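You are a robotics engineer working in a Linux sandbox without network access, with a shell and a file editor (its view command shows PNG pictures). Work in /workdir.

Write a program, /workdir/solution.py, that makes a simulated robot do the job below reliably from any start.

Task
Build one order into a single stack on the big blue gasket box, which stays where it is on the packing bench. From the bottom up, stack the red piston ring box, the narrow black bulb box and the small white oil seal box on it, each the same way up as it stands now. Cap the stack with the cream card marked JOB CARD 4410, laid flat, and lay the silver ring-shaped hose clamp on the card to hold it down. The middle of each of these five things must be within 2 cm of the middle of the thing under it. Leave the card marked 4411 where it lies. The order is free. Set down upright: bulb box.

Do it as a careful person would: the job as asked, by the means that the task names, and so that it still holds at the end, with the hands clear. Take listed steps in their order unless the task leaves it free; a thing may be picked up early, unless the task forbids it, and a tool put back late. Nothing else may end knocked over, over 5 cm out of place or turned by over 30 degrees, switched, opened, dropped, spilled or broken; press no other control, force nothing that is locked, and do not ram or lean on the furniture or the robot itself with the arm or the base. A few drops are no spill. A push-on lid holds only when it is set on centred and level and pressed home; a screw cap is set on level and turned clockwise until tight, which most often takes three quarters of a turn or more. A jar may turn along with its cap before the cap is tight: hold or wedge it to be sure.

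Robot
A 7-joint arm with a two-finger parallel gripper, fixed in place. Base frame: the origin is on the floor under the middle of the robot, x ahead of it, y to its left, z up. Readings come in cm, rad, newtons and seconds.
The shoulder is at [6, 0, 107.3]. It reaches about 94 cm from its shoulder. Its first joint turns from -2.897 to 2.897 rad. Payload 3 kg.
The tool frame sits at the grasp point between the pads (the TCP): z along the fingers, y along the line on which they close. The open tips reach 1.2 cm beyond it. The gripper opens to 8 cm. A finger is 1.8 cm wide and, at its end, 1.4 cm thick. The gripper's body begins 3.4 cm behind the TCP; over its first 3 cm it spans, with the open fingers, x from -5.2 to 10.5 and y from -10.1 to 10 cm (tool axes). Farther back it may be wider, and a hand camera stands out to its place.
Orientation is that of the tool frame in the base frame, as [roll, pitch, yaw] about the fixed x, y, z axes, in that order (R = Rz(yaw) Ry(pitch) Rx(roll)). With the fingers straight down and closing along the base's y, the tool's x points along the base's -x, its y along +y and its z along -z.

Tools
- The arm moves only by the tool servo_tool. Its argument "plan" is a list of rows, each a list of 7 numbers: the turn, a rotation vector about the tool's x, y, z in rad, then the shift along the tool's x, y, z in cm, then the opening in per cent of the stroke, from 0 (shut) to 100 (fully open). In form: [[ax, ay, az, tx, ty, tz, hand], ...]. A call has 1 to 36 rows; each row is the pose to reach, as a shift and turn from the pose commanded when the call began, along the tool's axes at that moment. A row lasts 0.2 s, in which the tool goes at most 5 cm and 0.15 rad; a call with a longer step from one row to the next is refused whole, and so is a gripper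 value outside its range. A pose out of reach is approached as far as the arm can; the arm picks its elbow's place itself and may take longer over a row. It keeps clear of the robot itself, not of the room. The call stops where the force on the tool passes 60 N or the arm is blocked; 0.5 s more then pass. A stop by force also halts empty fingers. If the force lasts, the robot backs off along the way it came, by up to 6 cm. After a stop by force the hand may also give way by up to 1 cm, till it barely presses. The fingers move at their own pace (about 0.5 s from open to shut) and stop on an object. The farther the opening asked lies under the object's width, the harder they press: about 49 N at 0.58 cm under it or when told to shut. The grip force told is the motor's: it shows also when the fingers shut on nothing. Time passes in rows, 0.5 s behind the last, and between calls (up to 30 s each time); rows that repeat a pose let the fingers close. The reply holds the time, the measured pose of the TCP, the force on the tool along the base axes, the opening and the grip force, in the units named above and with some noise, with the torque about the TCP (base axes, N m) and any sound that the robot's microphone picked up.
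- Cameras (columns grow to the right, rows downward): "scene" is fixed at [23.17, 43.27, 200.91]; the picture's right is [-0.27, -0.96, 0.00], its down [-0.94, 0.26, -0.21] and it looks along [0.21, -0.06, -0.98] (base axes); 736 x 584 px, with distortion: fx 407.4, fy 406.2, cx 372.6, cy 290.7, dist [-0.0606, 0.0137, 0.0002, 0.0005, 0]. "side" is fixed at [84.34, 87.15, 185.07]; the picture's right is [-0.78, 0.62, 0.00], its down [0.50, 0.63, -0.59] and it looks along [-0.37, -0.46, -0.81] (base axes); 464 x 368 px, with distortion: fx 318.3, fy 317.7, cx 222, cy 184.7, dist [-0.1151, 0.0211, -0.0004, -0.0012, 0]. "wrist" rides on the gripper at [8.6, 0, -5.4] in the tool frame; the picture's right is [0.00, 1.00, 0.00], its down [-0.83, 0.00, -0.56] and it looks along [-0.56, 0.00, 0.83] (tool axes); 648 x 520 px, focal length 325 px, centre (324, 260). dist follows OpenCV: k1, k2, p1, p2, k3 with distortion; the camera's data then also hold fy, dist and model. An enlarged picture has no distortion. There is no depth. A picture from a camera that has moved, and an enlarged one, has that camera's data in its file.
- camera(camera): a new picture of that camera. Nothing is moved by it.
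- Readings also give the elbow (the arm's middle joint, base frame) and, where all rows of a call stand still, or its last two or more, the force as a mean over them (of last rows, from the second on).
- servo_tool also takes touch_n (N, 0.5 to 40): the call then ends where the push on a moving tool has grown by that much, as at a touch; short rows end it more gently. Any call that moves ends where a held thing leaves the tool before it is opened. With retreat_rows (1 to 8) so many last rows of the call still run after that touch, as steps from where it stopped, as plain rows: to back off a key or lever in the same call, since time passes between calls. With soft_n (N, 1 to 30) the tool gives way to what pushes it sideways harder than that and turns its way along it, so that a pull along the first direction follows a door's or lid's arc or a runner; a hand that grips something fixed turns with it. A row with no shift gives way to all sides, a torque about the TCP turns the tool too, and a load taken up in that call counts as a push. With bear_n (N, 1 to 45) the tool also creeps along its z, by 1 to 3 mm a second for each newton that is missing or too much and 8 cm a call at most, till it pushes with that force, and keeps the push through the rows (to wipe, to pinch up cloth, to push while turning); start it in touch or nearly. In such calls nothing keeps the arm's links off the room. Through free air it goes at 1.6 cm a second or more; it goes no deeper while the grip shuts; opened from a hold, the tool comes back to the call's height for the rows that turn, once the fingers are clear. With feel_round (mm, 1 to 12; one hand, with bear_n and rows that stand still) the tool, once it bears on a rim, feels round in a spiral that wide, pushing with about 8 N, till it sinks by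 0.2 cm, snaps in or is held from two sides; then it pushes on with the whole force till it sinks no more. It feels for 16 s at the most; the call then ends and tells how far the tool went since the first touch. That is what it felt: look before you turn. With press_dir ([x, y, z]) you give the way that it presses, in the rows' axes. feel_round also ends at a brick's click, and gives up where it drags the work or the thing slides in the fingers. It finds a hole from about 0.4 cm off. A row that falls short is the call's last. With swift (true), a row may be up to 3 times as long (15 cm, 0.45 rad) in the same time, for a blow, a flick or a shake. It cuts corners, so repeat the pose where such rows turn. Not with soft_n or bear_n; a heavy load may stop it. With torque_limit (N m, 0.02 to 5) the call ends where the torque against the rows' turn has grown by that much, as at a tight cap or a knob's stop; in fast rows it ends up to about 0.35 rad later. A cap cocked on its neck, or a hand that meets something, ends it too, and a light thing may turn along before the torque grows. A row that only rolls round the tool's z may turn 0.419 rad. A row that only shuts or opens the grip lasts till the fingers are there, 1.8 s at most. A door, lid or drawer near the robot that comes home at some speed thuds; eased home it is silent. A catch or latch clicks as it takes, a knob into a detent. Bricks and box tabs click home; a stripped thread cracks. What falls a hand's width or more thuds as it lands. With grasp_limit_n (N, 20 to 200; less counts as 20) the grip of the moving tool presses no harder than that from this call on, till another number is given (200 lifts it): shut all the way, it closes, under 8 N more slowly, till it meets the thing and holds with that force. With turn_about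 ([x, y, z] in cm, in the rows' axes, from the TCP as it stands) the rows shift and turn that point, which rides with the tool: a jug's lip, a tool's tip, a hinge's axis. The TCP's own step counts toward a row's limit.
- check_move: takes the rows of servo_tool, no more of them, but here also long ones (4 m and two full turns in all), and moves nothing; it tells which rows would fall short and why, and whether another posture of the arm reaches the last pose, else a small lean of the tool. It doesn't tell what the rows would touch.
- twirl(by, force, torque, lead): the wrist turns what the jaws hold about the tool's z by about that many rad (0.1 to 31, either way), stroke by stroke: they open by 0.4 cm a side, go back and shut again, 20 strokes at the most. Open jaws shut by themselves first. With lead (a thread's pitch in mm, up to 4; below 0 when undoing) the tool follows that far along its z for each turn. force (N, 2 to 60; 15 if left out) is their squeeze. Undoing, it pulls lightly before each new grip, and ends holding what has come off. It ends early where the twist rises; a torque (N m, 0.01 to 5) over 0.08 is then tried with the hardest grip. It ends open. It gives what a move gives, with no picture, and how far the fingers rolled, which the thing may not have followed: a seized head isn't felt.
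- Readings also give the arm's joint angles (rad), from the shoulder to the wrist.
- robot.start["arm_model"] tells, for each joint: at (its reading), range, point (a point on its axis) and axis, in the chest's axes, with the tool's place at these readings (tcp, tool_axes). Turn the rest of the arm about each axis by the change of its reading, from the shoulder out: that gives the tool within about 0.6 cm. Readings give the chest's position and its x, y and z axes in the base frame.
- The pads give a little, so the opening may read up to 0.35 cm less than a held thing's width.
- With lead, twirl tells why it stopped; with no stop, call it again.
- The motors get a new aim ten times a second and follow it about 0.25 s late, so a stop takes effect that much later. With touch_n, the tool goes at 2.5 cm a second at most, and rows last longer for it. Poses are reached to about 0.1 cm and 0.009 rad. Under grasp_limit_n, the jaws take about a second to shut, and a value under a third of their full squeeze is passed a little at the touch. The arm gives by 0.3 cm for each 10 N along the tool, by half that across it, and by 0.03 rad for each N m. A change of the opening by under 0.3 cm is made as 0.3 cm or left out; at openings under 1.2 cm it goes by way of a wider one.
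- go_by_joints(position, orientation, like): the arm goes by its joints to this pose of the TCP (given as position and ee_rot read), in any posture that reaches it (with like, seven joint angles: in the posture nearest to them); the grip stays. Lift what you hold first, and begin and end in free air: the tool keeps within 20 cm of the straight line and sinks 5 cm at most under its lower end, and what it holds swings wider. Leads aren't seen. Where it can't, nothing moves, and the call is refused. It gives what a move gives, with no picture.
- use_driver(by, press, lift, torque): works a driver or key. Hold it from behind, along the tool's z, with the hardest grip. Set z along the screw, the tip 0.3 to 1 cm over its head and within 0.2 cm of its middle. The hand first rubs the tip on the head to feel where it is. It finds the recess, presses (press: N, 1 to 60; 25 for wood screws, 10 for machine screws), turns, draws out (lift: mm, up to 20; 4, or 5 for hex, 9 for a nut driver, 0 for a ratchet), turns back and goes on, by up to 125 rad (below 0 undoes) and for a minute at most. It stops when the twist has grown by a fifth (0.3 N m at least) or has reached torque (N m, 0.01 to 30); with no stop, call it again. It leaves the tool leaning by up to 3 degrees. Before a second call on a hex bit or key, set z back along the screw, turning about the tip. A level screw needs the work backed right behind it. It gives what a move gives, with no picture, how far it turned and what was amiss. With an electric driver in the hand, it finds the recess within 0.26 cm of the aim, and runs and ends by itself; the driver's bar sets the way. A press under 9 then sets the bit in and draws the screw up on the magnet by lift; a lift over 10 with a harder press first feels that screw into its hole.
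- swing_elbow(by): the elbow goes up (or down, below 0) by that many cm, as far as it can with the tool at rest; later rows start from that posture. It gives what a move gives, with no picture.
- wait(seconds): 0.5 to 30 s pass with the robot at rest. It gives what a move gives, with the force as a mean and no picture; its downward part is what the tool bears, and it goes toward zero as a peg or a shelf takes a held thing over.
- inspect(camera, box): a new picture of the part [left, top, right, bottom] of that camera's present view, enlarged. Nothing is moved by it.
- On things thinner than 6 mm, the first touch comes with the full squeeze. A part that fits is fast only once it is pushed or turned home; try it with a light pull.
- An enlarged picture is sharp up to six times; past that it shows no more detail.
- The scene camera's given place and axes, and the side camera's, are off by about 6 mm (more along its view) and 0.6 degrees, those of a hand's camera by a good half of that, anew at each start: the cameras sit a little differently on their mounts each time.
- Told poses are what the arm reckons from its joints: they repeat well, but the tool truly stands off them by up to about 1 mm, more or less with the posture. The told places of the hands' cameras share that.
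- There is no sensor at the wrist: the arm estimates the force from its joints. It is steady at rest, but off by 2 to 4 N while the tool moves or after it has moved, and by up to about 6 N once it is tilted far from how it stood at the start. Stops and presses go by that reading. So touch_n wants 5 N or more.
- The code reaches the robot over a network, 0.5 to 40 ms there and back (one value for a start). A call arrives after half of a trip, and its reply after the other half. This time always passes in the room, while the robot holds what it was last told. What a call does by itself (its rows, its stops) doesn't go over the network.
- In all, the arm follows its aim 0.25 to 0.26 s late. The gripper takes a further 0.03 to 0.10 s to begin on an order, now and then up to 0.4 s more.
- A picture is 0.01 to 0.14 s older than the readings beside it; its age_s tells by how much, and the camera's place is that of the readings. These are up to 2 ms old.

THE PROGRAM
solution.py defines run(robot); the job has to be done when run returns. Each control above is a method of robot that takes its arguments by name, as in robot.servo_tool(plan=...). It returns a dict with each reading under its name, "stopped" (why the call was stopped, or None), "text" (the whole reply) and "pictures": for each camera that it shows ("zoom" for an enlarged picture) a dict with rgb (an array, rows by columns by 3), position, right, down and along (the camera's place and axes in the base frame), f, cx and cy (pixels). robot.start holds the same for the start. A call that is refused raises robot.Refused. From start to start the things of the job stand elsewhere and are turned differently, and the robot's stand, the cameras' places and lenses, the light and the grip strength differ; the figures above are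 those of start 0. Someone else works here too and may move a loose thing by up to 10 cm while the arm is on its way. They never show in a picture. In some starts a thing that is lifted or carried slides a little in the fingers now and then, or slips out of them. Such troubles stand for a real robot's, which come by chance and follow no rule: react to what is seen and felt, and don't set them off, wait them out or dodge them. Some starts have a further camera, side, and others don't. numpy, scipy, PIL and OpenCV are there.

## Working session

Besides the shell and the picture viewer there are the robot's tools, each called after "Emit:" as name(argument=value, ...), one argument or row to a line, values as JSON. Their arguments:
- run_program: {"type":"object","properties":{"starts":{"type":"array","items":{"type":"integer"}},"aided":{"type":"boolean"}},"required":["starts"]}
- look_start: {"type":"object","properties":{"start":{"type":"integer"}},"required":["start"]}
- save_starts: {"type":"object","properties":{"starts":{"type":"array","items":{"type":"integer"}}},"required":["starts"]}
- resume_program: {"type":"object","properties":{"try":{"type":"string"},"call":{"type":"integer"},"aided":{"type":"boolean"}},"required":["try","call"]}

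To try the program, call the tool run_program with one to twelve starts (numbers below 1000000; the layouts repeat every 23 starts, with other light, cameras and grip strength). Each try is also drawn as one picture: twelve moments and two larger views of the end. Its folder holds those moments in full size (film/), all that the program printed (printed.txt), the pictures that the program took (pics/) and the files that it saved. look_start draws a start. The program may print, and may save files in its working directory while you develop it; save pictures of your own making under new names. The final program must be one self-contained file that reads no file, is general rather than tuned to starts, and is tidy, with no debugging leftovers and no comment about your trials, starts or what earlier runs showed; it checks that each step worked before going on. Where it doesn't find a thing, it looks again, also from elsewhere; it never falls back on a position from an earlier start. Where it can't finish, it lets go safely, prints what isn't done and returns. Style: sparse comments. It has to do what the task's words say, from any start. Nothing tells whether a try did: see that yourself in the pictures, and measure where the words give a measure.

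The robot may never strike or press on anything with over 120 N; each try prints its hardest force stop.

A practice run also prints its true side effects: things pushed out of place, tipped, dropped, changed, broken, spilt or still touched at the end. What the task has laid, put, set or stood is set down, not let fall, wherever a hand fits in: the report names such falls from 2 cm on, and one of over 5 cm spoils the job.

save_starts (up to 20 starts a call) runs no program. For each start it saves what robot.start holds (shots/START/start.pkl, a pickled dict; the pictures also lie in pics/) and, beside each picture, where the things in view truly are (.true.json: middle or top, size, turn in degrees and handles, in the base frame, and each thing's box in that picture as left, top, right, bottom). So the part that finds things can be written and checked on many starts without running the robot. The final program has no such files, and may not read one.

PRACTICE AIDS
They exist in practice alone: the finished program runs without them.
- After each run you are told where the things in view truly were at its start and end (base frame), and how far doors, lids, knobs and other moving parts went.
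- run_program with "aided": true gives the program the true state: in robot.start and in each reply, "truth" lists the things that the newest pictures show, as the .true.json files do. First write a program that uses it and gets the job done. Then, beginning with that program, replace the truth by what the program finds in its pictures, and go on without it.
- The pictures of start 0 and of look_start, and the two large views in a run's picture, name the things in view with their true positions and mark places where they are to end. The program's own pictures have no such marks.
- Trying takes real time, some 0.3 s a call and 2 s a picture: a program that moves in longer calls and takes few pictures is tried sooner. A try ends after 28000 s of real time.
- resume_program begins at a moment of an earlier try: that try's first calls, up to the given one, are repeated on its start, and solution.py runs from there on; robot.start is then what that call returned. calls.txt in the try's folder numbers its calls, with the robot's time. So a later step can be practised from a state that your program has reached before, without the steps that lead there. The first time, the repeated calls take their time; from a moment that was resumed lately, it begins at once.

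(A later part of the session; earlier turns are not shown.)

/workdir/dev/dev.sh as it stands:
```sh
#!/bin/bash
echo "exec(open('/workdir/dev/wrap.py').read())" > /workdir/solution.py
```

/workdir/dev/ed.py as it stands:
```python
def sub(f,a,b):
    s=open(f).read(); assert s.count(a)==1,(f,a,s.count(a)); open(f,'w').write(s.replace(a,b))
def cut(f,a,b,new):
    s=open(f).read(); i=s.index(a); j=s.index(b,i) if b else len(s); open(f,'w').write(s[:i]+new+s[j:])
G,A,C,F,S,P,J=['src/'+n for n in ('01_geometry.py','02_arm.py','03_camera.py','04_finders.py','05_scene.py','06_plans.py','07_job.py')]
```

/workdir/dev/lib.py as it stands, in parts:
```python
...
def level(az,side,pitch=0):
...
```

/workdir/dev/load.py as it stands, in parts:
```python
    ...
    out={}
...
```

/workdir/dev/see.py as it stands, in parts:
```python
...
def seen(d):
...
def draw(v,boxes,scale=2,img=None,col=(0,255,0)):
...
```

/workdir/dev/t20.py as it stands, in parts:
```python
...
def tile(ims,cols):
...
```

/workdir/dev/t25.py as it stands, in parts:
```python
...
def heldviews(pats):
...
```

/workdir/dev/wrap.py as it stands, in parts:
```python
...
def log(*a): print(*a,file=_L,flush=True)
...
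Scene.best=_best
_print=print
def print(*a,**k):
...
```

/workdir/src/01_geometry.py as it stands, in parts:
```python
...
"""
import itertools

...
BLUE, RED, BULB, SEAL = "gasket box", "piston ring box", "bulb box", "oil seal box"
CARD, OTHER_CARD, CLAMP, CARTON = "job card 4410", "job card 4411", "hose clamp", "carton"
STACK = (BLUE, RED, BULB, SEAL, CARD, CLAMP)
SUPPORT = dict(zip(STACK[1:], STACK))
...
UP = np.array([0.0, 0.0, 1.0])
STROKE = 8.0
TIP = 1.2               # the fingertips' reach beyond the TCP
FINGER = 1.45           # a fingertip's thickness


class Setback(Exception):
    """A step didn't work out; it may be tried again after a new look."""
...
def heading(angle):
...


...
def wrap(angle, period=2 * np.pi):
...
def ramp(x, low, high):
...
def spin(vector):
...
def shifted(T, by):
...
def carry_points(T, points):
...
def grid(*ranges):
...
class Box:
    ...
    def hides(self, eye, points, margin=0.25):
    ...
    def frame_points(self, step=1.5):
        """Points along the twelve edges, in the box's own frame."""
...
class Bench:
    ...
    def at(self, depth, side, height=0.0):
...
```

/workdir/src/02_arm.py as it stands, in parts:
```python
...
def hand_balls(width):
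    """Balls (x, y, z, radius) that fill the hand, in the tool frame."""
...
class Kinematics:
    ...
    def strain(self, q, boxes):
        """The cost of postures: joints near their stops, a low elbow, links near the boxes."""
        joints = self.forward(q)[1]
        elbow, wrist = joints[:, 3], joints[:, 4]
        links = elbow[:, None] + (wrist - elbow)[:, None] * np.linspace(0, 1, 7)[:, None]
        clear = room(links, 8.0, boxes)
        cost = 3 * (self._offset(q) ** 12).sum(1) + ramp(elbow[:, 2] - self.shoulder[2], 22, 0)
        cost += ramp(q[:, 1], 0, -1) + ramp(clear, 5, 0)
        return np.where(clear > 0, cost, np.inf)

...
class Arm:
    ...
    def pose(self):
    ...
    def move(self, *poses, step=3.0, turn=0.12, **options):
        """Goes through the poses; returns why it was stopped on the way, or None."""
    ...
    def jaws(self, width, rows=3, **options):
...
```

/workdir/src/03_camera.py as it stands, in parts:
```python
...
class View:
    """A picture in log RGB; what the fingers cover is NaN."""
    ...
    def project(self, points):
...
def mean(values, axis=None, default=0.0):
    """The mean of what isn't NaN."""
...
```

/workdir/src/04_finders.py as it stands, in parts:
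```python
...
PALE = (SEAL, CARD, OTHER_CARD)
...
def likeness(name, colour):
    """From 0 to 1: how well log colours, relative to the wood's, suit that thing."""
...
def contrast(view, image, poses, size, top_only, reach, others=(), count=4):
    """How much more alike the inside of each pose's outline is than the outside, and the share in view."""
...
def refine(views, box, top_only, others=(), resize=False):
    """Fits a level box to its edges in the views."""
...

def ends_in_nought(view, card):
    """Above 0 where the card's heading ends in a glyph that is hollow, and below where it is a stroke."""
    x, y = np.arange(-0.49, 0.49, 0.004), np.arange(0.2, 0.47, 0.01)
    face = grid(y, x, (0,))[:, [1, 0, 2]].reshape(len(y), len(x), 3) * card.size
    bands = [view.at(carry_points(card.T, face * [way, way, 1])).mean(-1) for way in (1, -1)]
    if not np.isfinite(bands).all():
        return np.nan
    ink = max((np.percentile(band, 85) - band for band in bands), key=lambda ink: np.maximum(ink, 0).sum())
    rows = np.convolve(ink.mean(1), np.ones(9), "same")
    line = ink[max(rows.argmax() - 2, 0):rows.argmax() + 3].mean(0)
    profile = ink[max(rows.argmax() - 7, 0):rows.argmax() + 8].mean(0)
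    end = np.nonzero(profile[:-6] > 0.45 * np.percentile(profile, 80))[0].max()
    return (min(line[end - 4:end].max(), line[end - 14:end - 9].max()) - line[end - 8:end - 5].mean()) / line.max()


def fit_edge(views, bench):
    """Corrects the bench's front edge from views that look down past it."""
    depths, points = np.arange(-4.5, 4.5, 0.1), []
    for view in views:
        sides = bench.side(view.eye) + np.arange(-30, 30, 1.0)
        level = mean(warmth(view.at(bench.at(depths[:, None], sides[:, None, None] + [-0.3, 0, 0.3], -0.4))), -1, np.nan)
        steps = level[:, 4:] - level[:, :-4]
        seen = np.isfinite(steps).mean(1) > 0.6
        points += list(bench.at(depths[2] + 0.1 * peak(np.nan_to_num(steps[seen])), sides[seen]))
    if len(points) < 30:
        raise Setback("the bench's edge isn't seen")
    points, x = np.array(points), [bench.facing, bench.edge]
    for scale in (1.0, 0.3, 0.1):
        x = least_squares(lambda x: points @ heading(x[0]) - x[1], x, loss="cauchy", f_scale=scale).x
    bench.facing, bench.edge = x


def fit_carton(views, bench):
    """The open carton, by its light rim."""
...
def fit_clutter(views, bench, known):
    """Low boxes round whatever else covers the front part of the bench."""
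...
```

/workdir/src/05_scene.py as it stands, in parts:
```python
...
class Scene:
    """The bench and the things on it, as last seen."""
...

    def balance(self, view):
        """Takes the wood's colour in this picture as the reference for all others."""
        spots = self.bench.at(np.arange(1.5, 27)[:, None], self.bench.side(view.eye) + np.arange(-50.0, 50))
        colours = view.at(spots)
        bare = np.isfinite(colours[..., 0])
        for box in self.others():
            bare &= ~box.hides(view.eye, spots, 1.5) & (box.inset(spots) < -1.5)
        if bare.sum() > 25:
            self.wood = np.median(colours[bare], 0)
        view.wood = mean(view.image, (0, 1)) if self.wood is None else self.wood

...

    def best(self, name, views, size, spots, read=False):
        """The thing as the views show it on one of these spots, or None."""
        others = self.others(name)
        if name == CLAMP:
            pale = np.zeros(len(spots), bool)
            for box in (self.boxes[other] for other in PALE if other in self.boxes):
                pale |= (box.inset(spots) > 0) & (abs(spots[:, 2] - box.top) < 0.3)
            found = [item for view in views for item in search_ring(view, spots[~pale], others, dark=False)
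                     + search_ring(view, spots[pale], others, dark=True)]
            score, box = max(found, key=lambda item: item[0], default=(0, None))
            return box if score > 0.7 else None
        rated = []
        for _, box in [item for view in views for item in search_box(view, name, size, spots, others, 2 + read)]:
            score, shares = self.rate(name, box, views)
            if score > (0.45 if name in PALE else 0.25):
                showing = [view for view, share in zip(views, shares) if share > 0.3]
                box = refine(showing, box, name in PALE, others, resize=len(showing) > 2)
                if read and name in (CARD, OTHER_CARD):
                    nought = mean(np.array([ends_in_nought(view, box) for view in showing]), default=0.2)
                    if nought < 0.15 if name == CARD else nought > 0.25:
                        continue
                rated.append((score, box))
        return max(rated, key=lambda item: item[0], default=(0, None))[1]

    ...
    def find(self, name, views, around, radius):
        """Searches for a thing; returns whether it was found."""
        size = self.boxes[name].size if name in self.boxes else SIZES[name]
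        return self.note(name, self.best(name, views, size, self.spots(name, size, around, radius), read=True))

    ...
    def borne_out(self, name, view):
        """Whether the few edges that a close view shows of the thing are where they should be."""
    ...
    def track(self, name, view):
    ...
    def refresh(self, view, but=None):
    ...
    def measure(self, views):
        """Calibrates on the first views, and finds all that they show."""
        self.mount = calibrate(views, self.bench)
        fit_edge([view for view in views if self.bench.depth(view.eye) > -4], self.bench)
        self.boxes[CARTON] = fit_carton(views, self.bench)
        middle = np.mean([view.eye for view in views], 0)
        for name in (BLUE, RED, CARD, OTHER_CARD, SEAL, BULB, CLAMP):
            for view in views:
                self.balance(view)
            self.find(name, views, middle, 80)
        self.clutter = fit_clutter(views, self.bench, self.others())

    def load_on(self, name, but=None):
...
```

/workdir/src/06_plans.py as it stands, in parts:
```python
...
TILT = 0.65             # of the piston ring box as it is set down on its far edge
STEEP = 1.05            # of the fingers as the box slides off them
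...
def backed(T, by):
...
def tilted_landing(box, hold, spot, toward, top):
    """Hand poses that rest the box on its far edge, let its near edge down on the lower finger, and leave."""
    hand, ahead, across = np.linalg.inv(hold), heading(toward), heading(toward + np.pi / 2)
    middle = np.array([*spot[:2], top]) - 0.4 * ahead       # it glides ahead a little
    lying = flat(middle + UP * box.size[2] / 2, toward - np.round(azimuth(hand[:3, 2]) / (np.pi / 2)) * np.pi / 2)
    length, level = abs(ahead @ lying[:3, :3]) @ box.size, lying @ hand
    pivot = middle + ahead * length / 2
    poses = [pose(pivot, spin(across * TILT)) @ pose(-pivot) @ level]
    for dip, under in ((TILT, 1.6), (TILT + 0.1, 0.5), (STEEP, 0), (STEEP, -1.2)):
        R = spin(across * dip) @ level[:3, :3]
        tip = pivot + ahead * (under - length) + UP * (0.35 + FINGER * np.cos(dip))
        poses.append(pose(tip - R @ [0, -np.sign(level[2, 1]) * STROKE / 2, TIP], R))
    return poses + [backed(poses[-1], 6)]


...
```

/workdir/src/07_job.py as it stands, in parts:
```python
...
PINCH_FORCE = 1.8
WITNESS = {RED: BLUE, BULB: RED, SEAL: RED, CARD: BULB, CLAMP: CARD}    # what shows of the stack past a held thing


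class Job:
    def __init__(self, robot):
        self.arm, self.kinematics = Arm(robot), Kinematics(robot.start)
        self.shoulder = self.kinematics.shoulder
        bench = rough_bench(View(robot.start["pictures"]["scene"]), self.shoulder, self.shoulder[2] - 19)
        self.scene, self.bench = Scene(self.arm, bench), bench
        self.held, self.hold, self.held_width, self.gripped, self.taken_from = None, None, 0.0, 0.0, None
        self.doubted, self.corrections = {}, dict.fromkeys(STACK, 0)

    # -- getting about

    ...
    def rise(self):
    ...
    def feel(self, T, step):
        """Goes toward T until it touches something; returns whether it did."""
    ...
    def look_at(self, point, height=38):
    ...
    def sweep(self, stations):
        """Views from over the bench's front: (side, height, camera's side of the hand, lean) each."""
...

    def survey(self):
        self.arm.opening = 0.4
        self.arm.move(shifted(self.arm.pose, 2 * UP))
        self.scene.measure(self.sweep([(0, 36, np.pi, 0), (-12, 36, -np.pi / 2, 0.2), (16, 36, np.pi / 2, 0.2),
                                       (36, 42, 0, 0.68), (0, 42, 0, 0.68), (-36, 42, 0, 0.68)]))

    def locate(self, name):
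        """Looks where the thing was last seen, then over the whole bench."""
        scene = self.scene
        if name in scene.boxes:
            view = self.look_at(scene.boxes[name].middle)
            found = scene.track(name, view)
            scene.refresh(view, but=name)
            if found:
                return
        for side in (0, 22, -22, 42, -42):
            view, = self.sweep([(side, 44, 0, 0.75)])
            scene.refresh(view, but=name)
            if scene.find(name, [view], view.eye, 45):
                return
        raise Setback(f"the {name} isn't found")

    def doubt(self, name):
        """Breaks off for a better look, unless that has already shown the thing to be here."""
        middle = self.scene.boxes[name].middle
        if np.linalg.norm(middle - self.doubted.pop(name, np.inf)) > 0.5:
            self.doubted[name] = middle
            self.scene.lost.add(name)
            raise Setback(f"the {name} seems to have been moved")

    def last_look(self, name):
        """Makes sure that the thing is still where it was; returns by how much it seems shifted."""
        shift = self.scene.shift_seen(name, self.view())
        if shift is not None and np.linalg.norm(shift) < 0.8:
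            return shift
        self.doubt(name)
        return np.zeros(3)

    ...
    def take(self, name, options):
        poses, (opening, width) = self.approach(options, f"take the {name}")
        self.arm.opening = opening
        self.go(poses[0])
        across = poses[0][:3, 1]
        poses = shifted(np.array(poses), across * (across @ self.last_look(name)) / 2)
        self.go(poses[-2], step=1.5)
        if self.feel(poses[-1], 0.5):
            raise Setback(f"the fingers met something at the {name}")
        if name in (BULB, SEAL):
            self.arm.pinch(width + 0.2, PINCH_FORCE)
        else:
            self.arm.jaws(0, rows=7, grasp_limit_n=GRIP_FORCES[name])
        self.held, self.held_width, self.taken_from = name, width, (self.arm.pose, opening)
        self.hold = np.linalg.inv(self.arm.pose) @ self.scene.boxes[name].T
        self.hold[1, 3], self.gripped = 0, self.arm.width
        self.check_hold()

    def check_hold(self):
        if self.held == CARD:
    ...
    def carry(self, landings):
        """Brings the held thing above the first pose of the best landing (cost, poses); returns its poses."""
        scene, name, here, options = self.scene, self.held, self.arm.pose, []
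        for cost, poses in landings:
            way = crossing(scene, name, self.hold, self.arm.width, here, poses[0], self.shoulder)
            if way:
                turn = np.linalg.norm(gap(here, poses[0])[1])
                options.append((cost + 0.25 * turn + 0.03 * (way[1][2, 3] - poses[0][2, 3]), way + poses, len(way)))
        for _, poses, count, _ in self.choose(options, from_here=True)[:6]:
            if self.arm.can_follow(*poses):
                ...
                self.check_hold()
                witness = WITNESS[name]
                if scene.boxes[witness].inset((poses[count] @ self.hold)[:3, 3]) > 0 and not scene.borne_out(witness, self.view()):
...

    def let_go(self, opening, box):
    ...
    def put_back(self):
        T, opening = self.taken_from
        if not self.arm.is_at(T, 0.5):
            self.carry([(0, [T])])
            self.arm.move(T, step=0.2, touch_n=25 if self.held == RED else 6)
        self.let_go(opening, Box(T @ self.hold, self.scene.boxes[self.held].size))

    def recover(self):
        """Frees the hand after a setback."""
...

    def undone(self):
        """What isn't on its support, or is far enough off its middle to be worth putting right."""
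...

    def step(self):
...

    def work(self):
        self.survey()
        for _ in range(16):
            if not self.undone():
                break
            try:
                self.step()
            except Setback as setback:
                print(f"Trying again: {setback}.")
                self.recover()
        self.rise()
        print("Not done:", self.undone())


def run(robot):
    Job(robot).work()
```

```bash
cd /workdir && cat > dev/t29.py <<'E'
import pickle,numpy as np,cv2
D=pickle.load(open('dev/bands.pkl','rb'))
def read(bands):
    inks=[cv2.morphologyEx(band,cv2.MORPH_BLACKHAT,np.ones((19,19))) for band in bands]
    ink=max(inks,key=lambda ink:np.median(ink.sum(0)))
    rows=np.convolve(np.median(ink,1),np.ones(9),"same")
    line=ink[max(rows.argmax()-2,0):rows.argmax()+3].mean(0)
    profile=ink[max(rows.argmax()-7,0):rows.argmax()+8].mean(0)
    end=np.nonzero(profile[:-6]>0.45*np.percentile(profile,80))[0].max()
    return (min(line[end-4:end].max(),line[end-14:end-9].max())-line[end-8:end-5].mean())/line.max(),end
R=[(lab,hid,dist,old,*read(b),d,n) for d,n,lab,dist,hid,b,old in D]
for lab in (0,1):
  for hid in (0,1):
    r=np.array([x[2:6] for x in R if x[0]==lab and x[1]==hid])
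    if len(r): print(lab,hid,len(r),*[np.percentile(r[:,k],[0,2,10,50,90,98,100]).round(2) for k in (1,2,3)],sep='\n   ')
for x in R:
    if (x[4]<.25 if x[0] else x[4]>.1): print(x)
E
python dev/t29.py | cut -c1-170 | head -50
```

```text
0
   0
   153
   [-0.43 -0.34 -0.18 -0.03  0.06  0.13  0.18]
   [-0.4  -0.35 -0.24 -0.03  0.02  0.08  0.15]
   [223. 223. 224. 224. 225. 225. 226.]
0
   1
   1
   [-0.04 -0.04 -0.04 -0.04 -0.04 -0.04 -0.04]
   [-0.12 -0.12 -0.12 -0.12 -0.12 -0.12 -0.12]
   [225. 225. 225. 225. 225. 225. 225.]
1
   0
   316
   [-0.25 -0.04  0.24  0.66  0.84  0.91  0.94]
   [-0.26 -0.06  0.24  0.64  0.79  0.85  0.9 ]
   [224.  226.  227.  227.  228.  228.7 232. ]
1
   1
   15
   [-0.08 -0.06 -0.    0.65  0.77  0.77  0.77]
   [-0.    0.01  0.2   0.65  0.73  0.9   0.96]
   [146.   168.68 227.   227.   227.6  228.   228.  ]
(0, np.False_, np.float64(53.836349770487566), np.float32(0.12991497), np.float32(0.14939326), np.int64(223), 'runs/020_start0', 149)
(1, np.False_, np.float64(13.397294526961472), np.float32(0.65496254), np.float32(-0.053857088), np.int64(226), 'runs/022_start1', 180)
(1, np.False_, np.float64(13.281565803718458), np.float32(0.6130227), np.float32(0.12737717), np.int64(227), 'runs/022_start1', 262)
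(1, np.False_, np.float64(13.361528851929721), np.float32(0.6068804), np.float32(-0.116786174), np.int64(226), 'runs/022_start1', 279)
(1, np.False_, np.float64(13.427556815784536), np.float32(0.53024346), np.float32(-0.09297929), np.int64(227), 'runs/022_start1', 327)
(1, np.False_, np.float64(13.332929844253304), np.float32(0.5929232), np.float32(-0.26119927), np.int64(226), 'runs/022_start1', 340)
(1, np.False_, np.float64(57.33602818075616), np.float32(0.005055869), np.float32(0.0039041385), np.int64(228), 'runs/022_start6', 62)
(1, np.False_, np.float64(57.54313877060731), np.float32(-0.032289036), np.float32(-0.03373936), np.int64(227), 'runs/022_start6', 98)
(1, np.False_, np.float64(60.21368573147754), np.float32(-0.044315897), np.float32(-0.048662934), np.int64(228), 'runs/022_start6', 137)
(1, np.False_, np.float64(19.509937043763525), np.float32(-0.044751424), np.float32(-0.10838268), np.int64(231), 'runs/032_start1', 186)
(1, np.False_, np.float64(61.11327312995663), np.float32(0.06347708), np.float32(0.08364629), np.int64(227), 'runs/032_start5', 101)
(1, np.False_, np.float64(19.546373337559142), np.float32(0.05010588), np.float32(0.07118914), np.int64(231), 'runs/037_start74', 180)
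(0, np.False_, np.float64(46.26918203038651), np.float32(0.1083417), np.float32(0.10688615), np.int64(223), 'runs/037_start76', 17)
(1, np.False_, np.float64(61.10196825360366), np.float32(0.06478068), np.float32(0.16044381), np.int64(227), 'runs/037_start78', 67)
(1, np.False_, np.float64(19.70501200030436), np.float32(-0.038003214), np.float32(-0.0066517303), np.int64(231), 'runs/037_start78', 201)
(1, np.False_, np.float64(19.261928932666542), np.float32(0.16010244), np.float32(0.21072845), np.int64(228), 'runs/037_start84', 189)
(1, np.False_, np.float64(19.462779154090125), np.float32(-0.24762534), np.float32(-0.2366409), np.int64(224), 'runs/037_start85', 210)
(1, np.False_, np.float64(60.67226121369901), np.float32(-0.010889467), np.float32(0.06871513), np.int64(227), 'runs/039_start71', 378)
(1, np.False_, np.float64(60.68386677898434), np.float32(0.13610071), np.float32(0.14182287), np.int64(227), 'runs/039_start71', 582)
(1, np.False_, np.float64(19.873966060412528), np.float32(-0.043397203), np.float32(0.03491796), np.int64(231), 'runs/039_start78', 262)
(1, np.False_, np.float64(19.9190857114139), np.float32(0.16475041), np.float32(0.15735051), np.int64(227), 'runs/039_start80', 195)
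(1, np.False_, np.float64(63.20537373276311), np.float32(0.089890525), np.float32(0.23592567), np.int64(228), 'runs/039_start81', 62)
(1, np.False_, np.float64(64.26045518992481), np.float32(0.089328386), np.float32(0.11208513), np.int64(228), 'runs/039_start81', 66)
(1, np.False_, np.float64(63.24336561835389), np.float32(0.2321658), np.float32(0.19150814), np.int64(228), 'runs/039_start81', 79)
(1, np.False_, np.float64(19.804538550505754), np.float32(-0.17912719), np.float32(-0.15663216), np.int64(225), 'runs/039_start81', 175)
(1, np.True_, np.float64(25.574042358340158), np.float32(0.009735153), np.float32(-0.002952447), np.int64(146), 'runs/039_start82', 70)
```

```bash
cd /workdir; for r in 78 80 83 87 88; do echo == $r; grep -n -B4 -A7 "seems to have" runs/039_start$r/log.txt | grep "SEE\|>>\|view" | cut -c1-190; done
```

```text
== 78
218-   #213 view
219-   SEE hose clamp NONE truth ([22.6, 66.2, 89.6], -110.0, 0)
220:>> Trying again: the hose clamp seems to have been moved.
227-   #220 view
== 80
148-   #146 view
149-   SEE hose clamp NONE truth ([21.9, 62.0, 88.4], -54.0, 0)
150:>> Trying again: the hose clamp seems to have been moved.
157-   #153 view
== 83
174-   #166 view
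175:>> Trying again: the oil seal box seems to have been moved.
202-   #187 view
203:>> Trying again: the job card 4410 seems to have been moved.
210-   #194 view
245-   #222 view
246-   SEE hose clamp NONE truth ([49.2, 68.4, 88.1], -9.0, 0)
247:>> Trying again: the hose clamp seems to have been moved.
254-   #229 view
== 87
194-   #184 view
195-   SEE hose clamp NONE truth ([53.8, 53.2, 88.3], 14.0, 0)
196:>> Trying again: the hose clamp seems to have been moved.
203-   #191 view
== 88
244-   #222 view
245:>> Trying again: the job card 4410 seems to have been moved.
```

```bash
cd /workdir && cat > dev/t30.py <<'E'
exec(open('/workdir/dev/t20.py').read())
ims=[]
for r,n,nm in ((78,213,CLAMP),(80,146,CLAMP),(83,222,CLAMP),(87,184,CLAMP),(83,166,BULB),(83,187,CARD),(88,222,CARD)):
    v,sc,tr=seen(f'runs/039_start{r}')(n); b=sc.boxes[nm]; t=tr[nm]
    print(r,n,nm,b.middle,round(np.degrees(b.yaw)),np.array(t['centre'])-(.4*heading(np.radians(t['yaw'])) if nm==CLAMP else 0),t['yaw'])
    ims.append(cv2.resize(draw(v,[b],1),None,fx=.7,fy=.7))
tile(ims,4)
E
python dev/t30.py
```

```text
78 213 hose clamp [17.6  69.23 89.58] -120 [22.74 66.58 89.6 ] -110.0
80 146 hose clamp [27.01 62.02 88.49] -50 [21.66 62.32 88.4 ] -54.0
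83 222 hose clamp [48.8  68.41 88.15] 0 [48.8  68.46 88.1 ] -9.0
87 184 hose clamp [53.43 53.13 88.25] 20 [53.41 53.1  88.3 ] 14.0
83 166 bulb box [64.67 46.26 98.05] 116 [64.7 46.3 98. ] 116.0
83 187 job card 4410 [14.92 69.29 87.77] 148 [14.9 69.3 87.5] -33.0
88 222 job card 4410 [ 48.97  29.05 106.12] 125 [ 49.  29. 106.] -55.0
```

View /workdir/v/a.png

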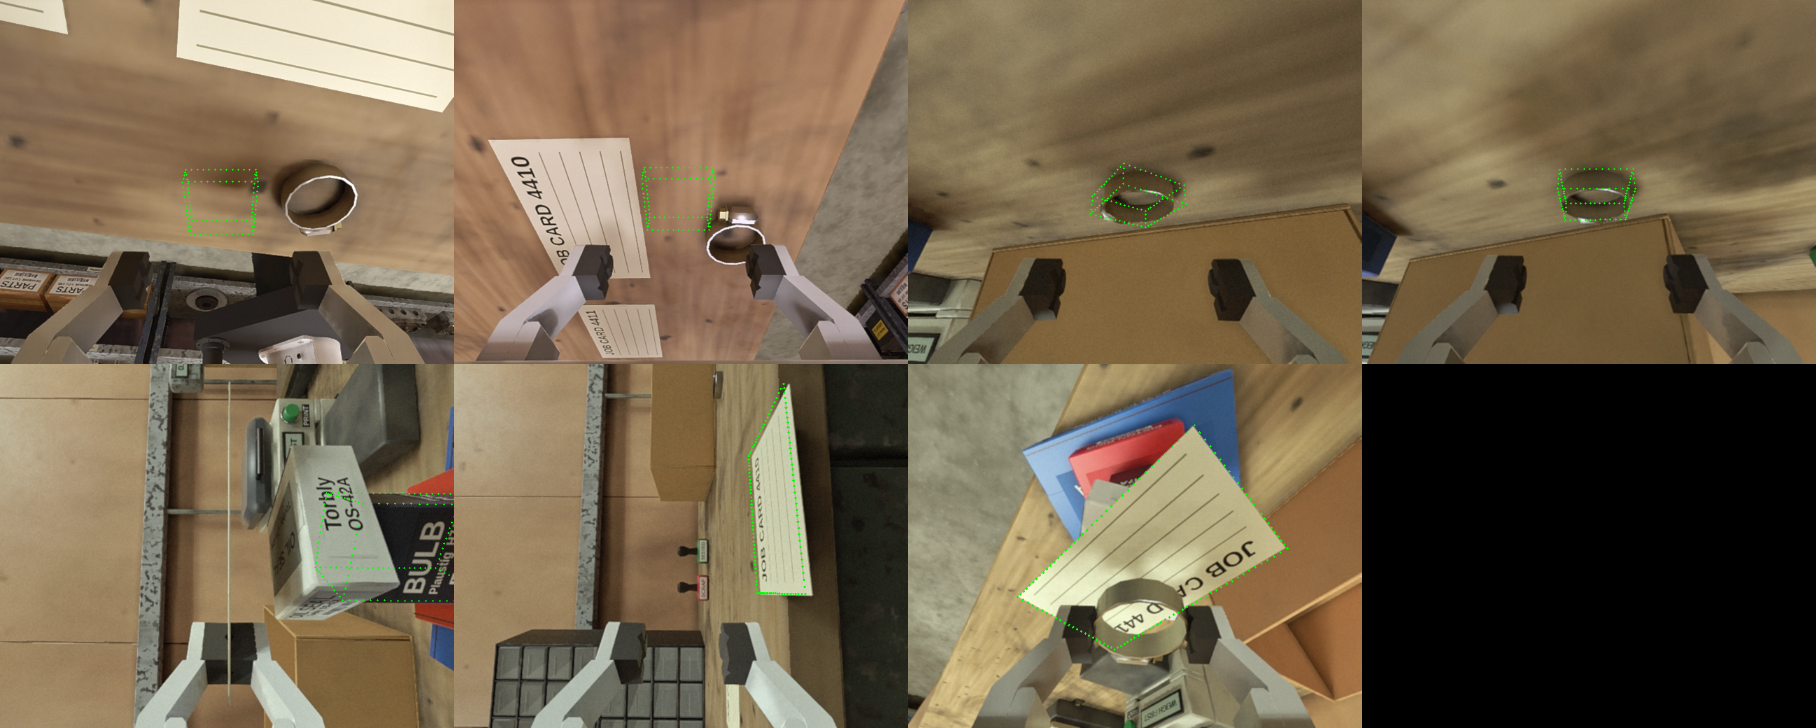

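```bash
cd /workdir && cat > /tmp/e.py <<'E'
exec(open('dev/ed.py').read())
cut(F,'def ends_in_nought','def fit_edge','''def hollowness(view, card, others):
    """Near 0 where the card's heading ends in a 1, about 0.6 for a 0, and between where it is hidden."""
    x, y = np.arange(-0.49, 0.49, 0.004), np.arange(0.2, 0.47, 0.01)
    face = grid(y, x, (0,))[:, [1, 0, 2]].reshape(len(y), len(x), 3) * card.size
    inks = []
    for way in (1, -1):
        points = carry_points(card.T, face * [way, way, 1])
        band = view.at(points).mean(-1)
        ink = cv2.morphologyEx(np.nan_to_num(band), cv2.MORPH_BLACKHAT, np.ones((19, 19)))
        ink[np.any([np.isnan(band)] + [box.hides(view.eye, points + 0.1 * UP) for box in others], 0)] = np.nan
        inks.append(ink)
    ink = max(inks, key=lambda ink: np.median(np.nansum(ink, 0)))
    if np.isnan(ink[:, -50:]).any():
        return 0.2
    ink = np.nan_to_num(ink)
    row = np.convolve(ink[:, -120:].mean(1), np.hanning(15), "same").argmax()
    line, profile = (ink[max(row - half, 0):row + half + 1].mean(0) for half in (2, 7))
    end = max(np.nonzero(profile[:-6] > 0.45 * np.percentile(profile, 80))[0], default=14)
    strokes = min(line[end - 4:end].max(), line[end - 14:end - 9].max())
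    return (strokes - line[end - 8:end - 5].mean()) / (line.max() + 1e-6)


''')
sub(S,'def best(self, name, views, size, spots, read=False):','def best(self, name, views, size, spots):')
sub(S,'others, 2 + read)]','others, 2)]')
cut(S,'                box = refine(showing','        return max(rated','''                rated.append((score, refine(showing, box, name in PALE, others, resize=len(showing) > 2)))
''')
sub(S,', around, radius), read=True))',', around, radius)))')
sub(S,'''    def balance(self, view):''','''    def close_up(self, name, view):
        """An enlarged picture of a thing that this view, the present one, shows."""
        box = self.boxes[name]
        pixels = view.project(carry_points(box.T, box.frame_points() * 1.25))
        pixels = np.clip(pixels, 0, np.array(view.image.shape[1::-1]) - 1).astype(int)
        return View(self.arm.enlarged("wrist", [*pixels.min(0), *pixels.max(0)]), mount=self.mount)

    def read(self, name, view):
        view, others = self.close_up(name, view), self.others(name)
        return hollowness(view, refine([view], self.boxes[name], True, others), others)

    def balance(self, view):''')
sub(S,'''        self.clutter = fit_clutter(views, self.bench, self.others())
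''','')
s=open(A).read().rstrip('\n')+'''

    def enlarged(self, camera, box):
        return self.robot.inspect(camera=camera, box=[int(x) for x in box])["pictures"]["zoom"]
'''
open(A,'w').write(s)
sub(A,'''        """The cost of postures: joints near their stops, a low elbow, links near the boxes."""''','''        """The cost of postures: joints near their stops, a low elbow, a straight wrist, links near the boxes."""''')
sub(A,'cost += ramp(q[:, 1], 0, -1) + ramp(clear, 5, 0)','cost += ramp(q[:, 1], 0, -1) + 1.5 * ramp(np.abs(q[:, 5]), 0.7, 0.25) + ramp(clear, 5, 0)')
sub(P,'''    for dip, under in ((TILT, 1.6), (TILT + 0.1, 0.5), (STEEP, 0), (STEEP, -1.2)):
        R = spin(across * dip) @ level[:3, :3]
        tip = pivot + ahead * (under - length) + UP * (0.35 + FINGER * np.cos(dip))
        poses.append(pose(tip - R @ [0, -np.sign(level[2, 1]) * STROKE / 2, TIP], R))
''','''    balls = hand_balls(STROKE)
    for dip, under in ((TILT, 1.6), (TILT + 0.1, 0.5), (STEEP, 0), (STEEP, -1.2)):
        R = spin(across * dip) @ level[:3, :3]
        T = pose(pivot + ahead * (under - length) - R @ [0, -np.sign(level[2, 1]) * STROKE / 2, TIP], R)
        lowest = (carry_points(T, balls[:, :3])[:, 2] - balls[:, 3])[balls[:, 2] > 0].min()
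        poses.append(shifted(T, UP * (top + 0.5 - lowest)))
''')
sub(G,'''FINGER = 1.45           # a fingertip's thickness
''','')
cut(J,'WITNESS =','\n\nclass Job','')
sub(J,'witness = WITNESS[name]','witness = BLUE if name == RED else RED')
cut(J,'    def survey','    def doubt','''    def survey(self):
        scene = self.scene
        self.arm.opening = 0.4
        self.arm.move(shifted(self.arm.pose, 2 * UP))
        views = self.sweep([(0, 36, np.pi, 0), (-12, 36, -np.pi / 2, 0.2), (16, 36, np.pi / 2, 0.2),
                            (36, 42, 0, 0.68), (0, 42, 0, 0.68), (-36, 42, 0, 0.68)])
        scene.measure(views)
        for name in STACK:
            if name not in scene.boxes:
                self.locate(name)
        self.tell_cards_apart()
        scene.clutter = fit_clutter(views, self.bench, scene.others())

    def tell_cards_apart(self):
        boxes = self.scene.boxes
        mark = self.scene.read(CARD, self.locate(CARD))
        if mark < 0.4 and self.scene.read(OTHER_CARD, self.locate(OTHER_CARD)) > mark:
            boxes[CARD], boxes[OTHER_CARD] = boxes[OTHER_CARD], boxes[CARD]

    def locate(self, name):
        """Looks where the thing was last seen, then over the whole bench; returns the view that shows it."""
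        scene, sides = self.scene, [0, 22, -22, 42, -42]
        known = name in scene.boxes
        while known or sides:
            if known:
                view = self.look_at(scene.boxes[name].middle)
                found, known = scene.track(name, view), False
                scene.refresh(view, but=name)
                if found:
                    return view
            else:
                view, = self.sweep([(sides.pop(0), 44, 0, 0.75)])
                scene.refresh(view, but=name)
                known = scene.find(name, [view], view.eye, 45)
        raise Setback(f"the {name} isn't found")

''')
sub(J,'''self.taken_from = name, width, (self.arm.pose, opening)''','''self.taken_from = name, width, (self.arm.pose, opening, self.scene.boxes[name])''')
sub(J,'''        T, opening = self.taken_from
''','''        self.check_hold()
        T, opening, box = self.taken_from
''')
sub(J,'''self.let_go(opening, Box(T @ self.hold, self.scene.boxes[self.held].size))

    def recover''','''self.let_go(opening, box)

    def recover''')
sub('dev/wrap.py','_print=print','''_rd=Scene.read
def _read(self,name,view):
    m=_rd(self,name,view); log('   READ',name,round(float(m),2),self.boxes[name].middle,_T.get(CARD,{}).get('centre')); return m
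Scene.read=_read
_print=print''')
E
python /tmp/e.py && grep -n FINGER src/*; cat dev/t25.py; dev/dev.sh
```

```text
__name__='x'
exec(open('/workdir/dev/t23.py').read())
def heldviews(pats):
  for d in sorted(x for p in pats for x in glob.glob('runs/'+p)):
    S=seen(d); cur=None; inc=False
    for l in open(d+'/log.txt'):
        if l.startswith('stack'): cur=l[6:].strip()
        if l.startswith('park') or l.startswith('put_back'): cur=None
        if not l.startswith(' ') and not l.startswith('last_look'): inc=l.startswith('carry')
        if inc and cur and l.endswith('view\n'):
            n=int(l.split('#')[1].split()[0]); v,sc,tr=S(n); h=sc.boxes[cur]
            v.cover(carry_points(h.T, h.frame_points(9) * (1 + 1.5 / h.size)))
            yield d,n,cur,v,sc,tr
```

```bash
cd /workdir && cat > dev/t31.py <<'E'
exec(open('/workdir/dev/t25.py').read())
rng=np.random.default_rng(0); R={}
for d,n,cur,v,sc,tr in heldviews(['039*']):
    w=BLUE if cur==RED else RED
    def sco():
        box,image=sc.boxes[w],likeness(w,v.image-v.wood).astype(np.float32)
        s,sh=contrast(v,image,box.T[None],box.size,False,.6,sc.others(w),16); return s[0],sh[0]
    a=sco(); keep=dict(sc.boxes); miss=0
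    for k in range(6):
        sh=4*heading(k*1.05); sc.boxes={m:(Box(shifted(b.T,sh),b.size) if m in STACK and m!=cur else b) for m,b in keep.items()}
        miss+=sc.borne_out(w,v)
    R.setdefault(cur,[]).append(f'{a[0]:.2f}/{a[1]:.2f}/{miss}')
for k,r in R.items(): print(k,*r)
E
python dev/t31.py 2>&1 | tail
```

```text
piston ring box 1.00/0.18/1 0.74/0.32/2 0.94/0.18/0 1.00/0.31/0 0.92/0.18/0 1.00/0.19/0 1.00/0.18/0 0.82/0.29/1 1.00/0.23/0 1.00/0.26/0 1.00/0.17/0 0.82/0.32/2
bulb box 0.97/0.64/1 1.00/0.57/1 1.00/0.32/2 0.60/0.66/0 0.99/0.54/0 0.99/0.64/0 1.00/0.52/0 0.99/0.69/0 0.76/0.60/0 1.00/0.57/2 0.97/0.52/0 0.52/0.58/0
oil seal box 1.00/0.62/0 1.00/0.62/0 0.67/0.59/0 1.00/0.61/0 1.00/0.60/1 0.00/0.00/4 1.00/0.61/0 1.00/0.58/1 0.96/0.59/0 0.78/0.57/0
job card 4410 1.00/0.12/2 0.91/0.15/2 0.90/0.18/2 0.93/0.15/2 1.00/0.15/3 1.00/0.15/3 1.00/0.13/2 1.00/0.20/1 0.92/0.25/0 0.93/0.27/0
hose clamp 0.99/0.37/2 1.00/0.52/0 1.00/0.26/1 1.00/0.43/2 1.00/0.42/1 1.00/0.39/2 0.93/0.35/1 0.92/0.35/1 1.00/0.51/0 1.00/0.60/0
```

```bash
cd /workdir && cat > /tmp/e.py <<'E'
exec(open('dev/ed.py').read())
cut(J,'    def recover','    def undone','''    def put_down(self):
        self.feel(shifted(self.arm.pose, UP * (self.bench.z - self.arm.pose[2, 3])), 0.4)
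        self.let_go(STROKE, Box(self.arm.pose @ self.hold, self.scene.boxes[self.held].size))

    def recover(self):
        """Frees the hand after a setback."""
        for free in (self.put_back, self.put_back, self.put_down):
            if self.held:
                with contextlib.suppress(Setback):
                    free()
        if self.arm.pose[2, 3] < self.bench.z + 25:
            self.arm.jaws(max(self.arm.width, min(STROKE, self.held_width + 2.4)))
            self.arm.move(backed(self.arm.pose, 5), step=1.0)

''')
cut(J,'    def work','def run','''    def work(self):
        surveyed = False
        for attempt in range(20):
            if not self.undone():
                break
            try:
                if not surveyed:
                    self.survey(attempt)
                    surveyed = True
                self.step()
            except Setback as setback:
                print(f"Trying again: {setback}.")
                self.recover()
        self.rise()
        for name in self.undone():
            print(f"Not done: the {name} isn't centred on the {SUPPORT[name]}.")


''')
sub(J,'def survey(self):','def survey(self, attempt):')
sub(J,'''        views = self.sweep([(0, 36, np.pi, 0), (-12, 36, -np.pi / 2, 0.2), (16, 36, np.pi / 2, 0.2),
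                            (36, 42, 0, 0.68), (0, 42, 0, 0.68), (-36, 42, 0, 0.68)])
''','''        stations = np.array([(0, 36, np.pi, 0), (-12, 36, -np.pi / 2, 0.2), (16, 36, np.pi / 2, 0.2),
                             (36, 42, 0, 0.68), (0, 42, 0, 0.68), (-36, 42, 0, 0.68)])
        views = self.sweep(stations + [6 * np.sin(2 * attempt), 0, 0, 0])
''')
sub(G,'import itertools','import contextlib\nimport itertools')
sub(S,'''        self.boxes[CARTON] = fit_carton(views, self.bench)''','''        self.boxes = {CARTON: fit_carton(views, self.bench)}''')
E
python /tmp/e.py; cat > dev/sum.sh <<'E'
#!/bin/bash
# sum.sh runprefix : setbacks and stops per try
for d in /workdir/runs/$1*; do echo "$(basename $d): $(grep -c '#' $d/log.txt) calls; $(grep READ $d/log.txt | awk '{print $5}' | xargs)"; grep -n ">>\|STOP\|Error" $d/log.txt | grep -v "STOP.*touch" | sed 's/  */ /g' | cut -c1-200 | head -${2:-6}; done
E
chmod +x dev/sum.sh; python dev/t21.py 2>&1 | tail -3
```

```text
20 | pist 1.3 (6.0, 0) l0.08 n14 4s | job  2.3 (3.0, 12) l0.08 n11 5s
21 | pist 0.8 (6.0, 0) l0.08 n7 4s | job  1.6 (3.0, 12) l0.08 n11 5s
22 | pist 2.6 (6.0, 0) l0.3 n7 4s | park | job  1.8 (3.0, 12) l0.08 n11 5s
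```

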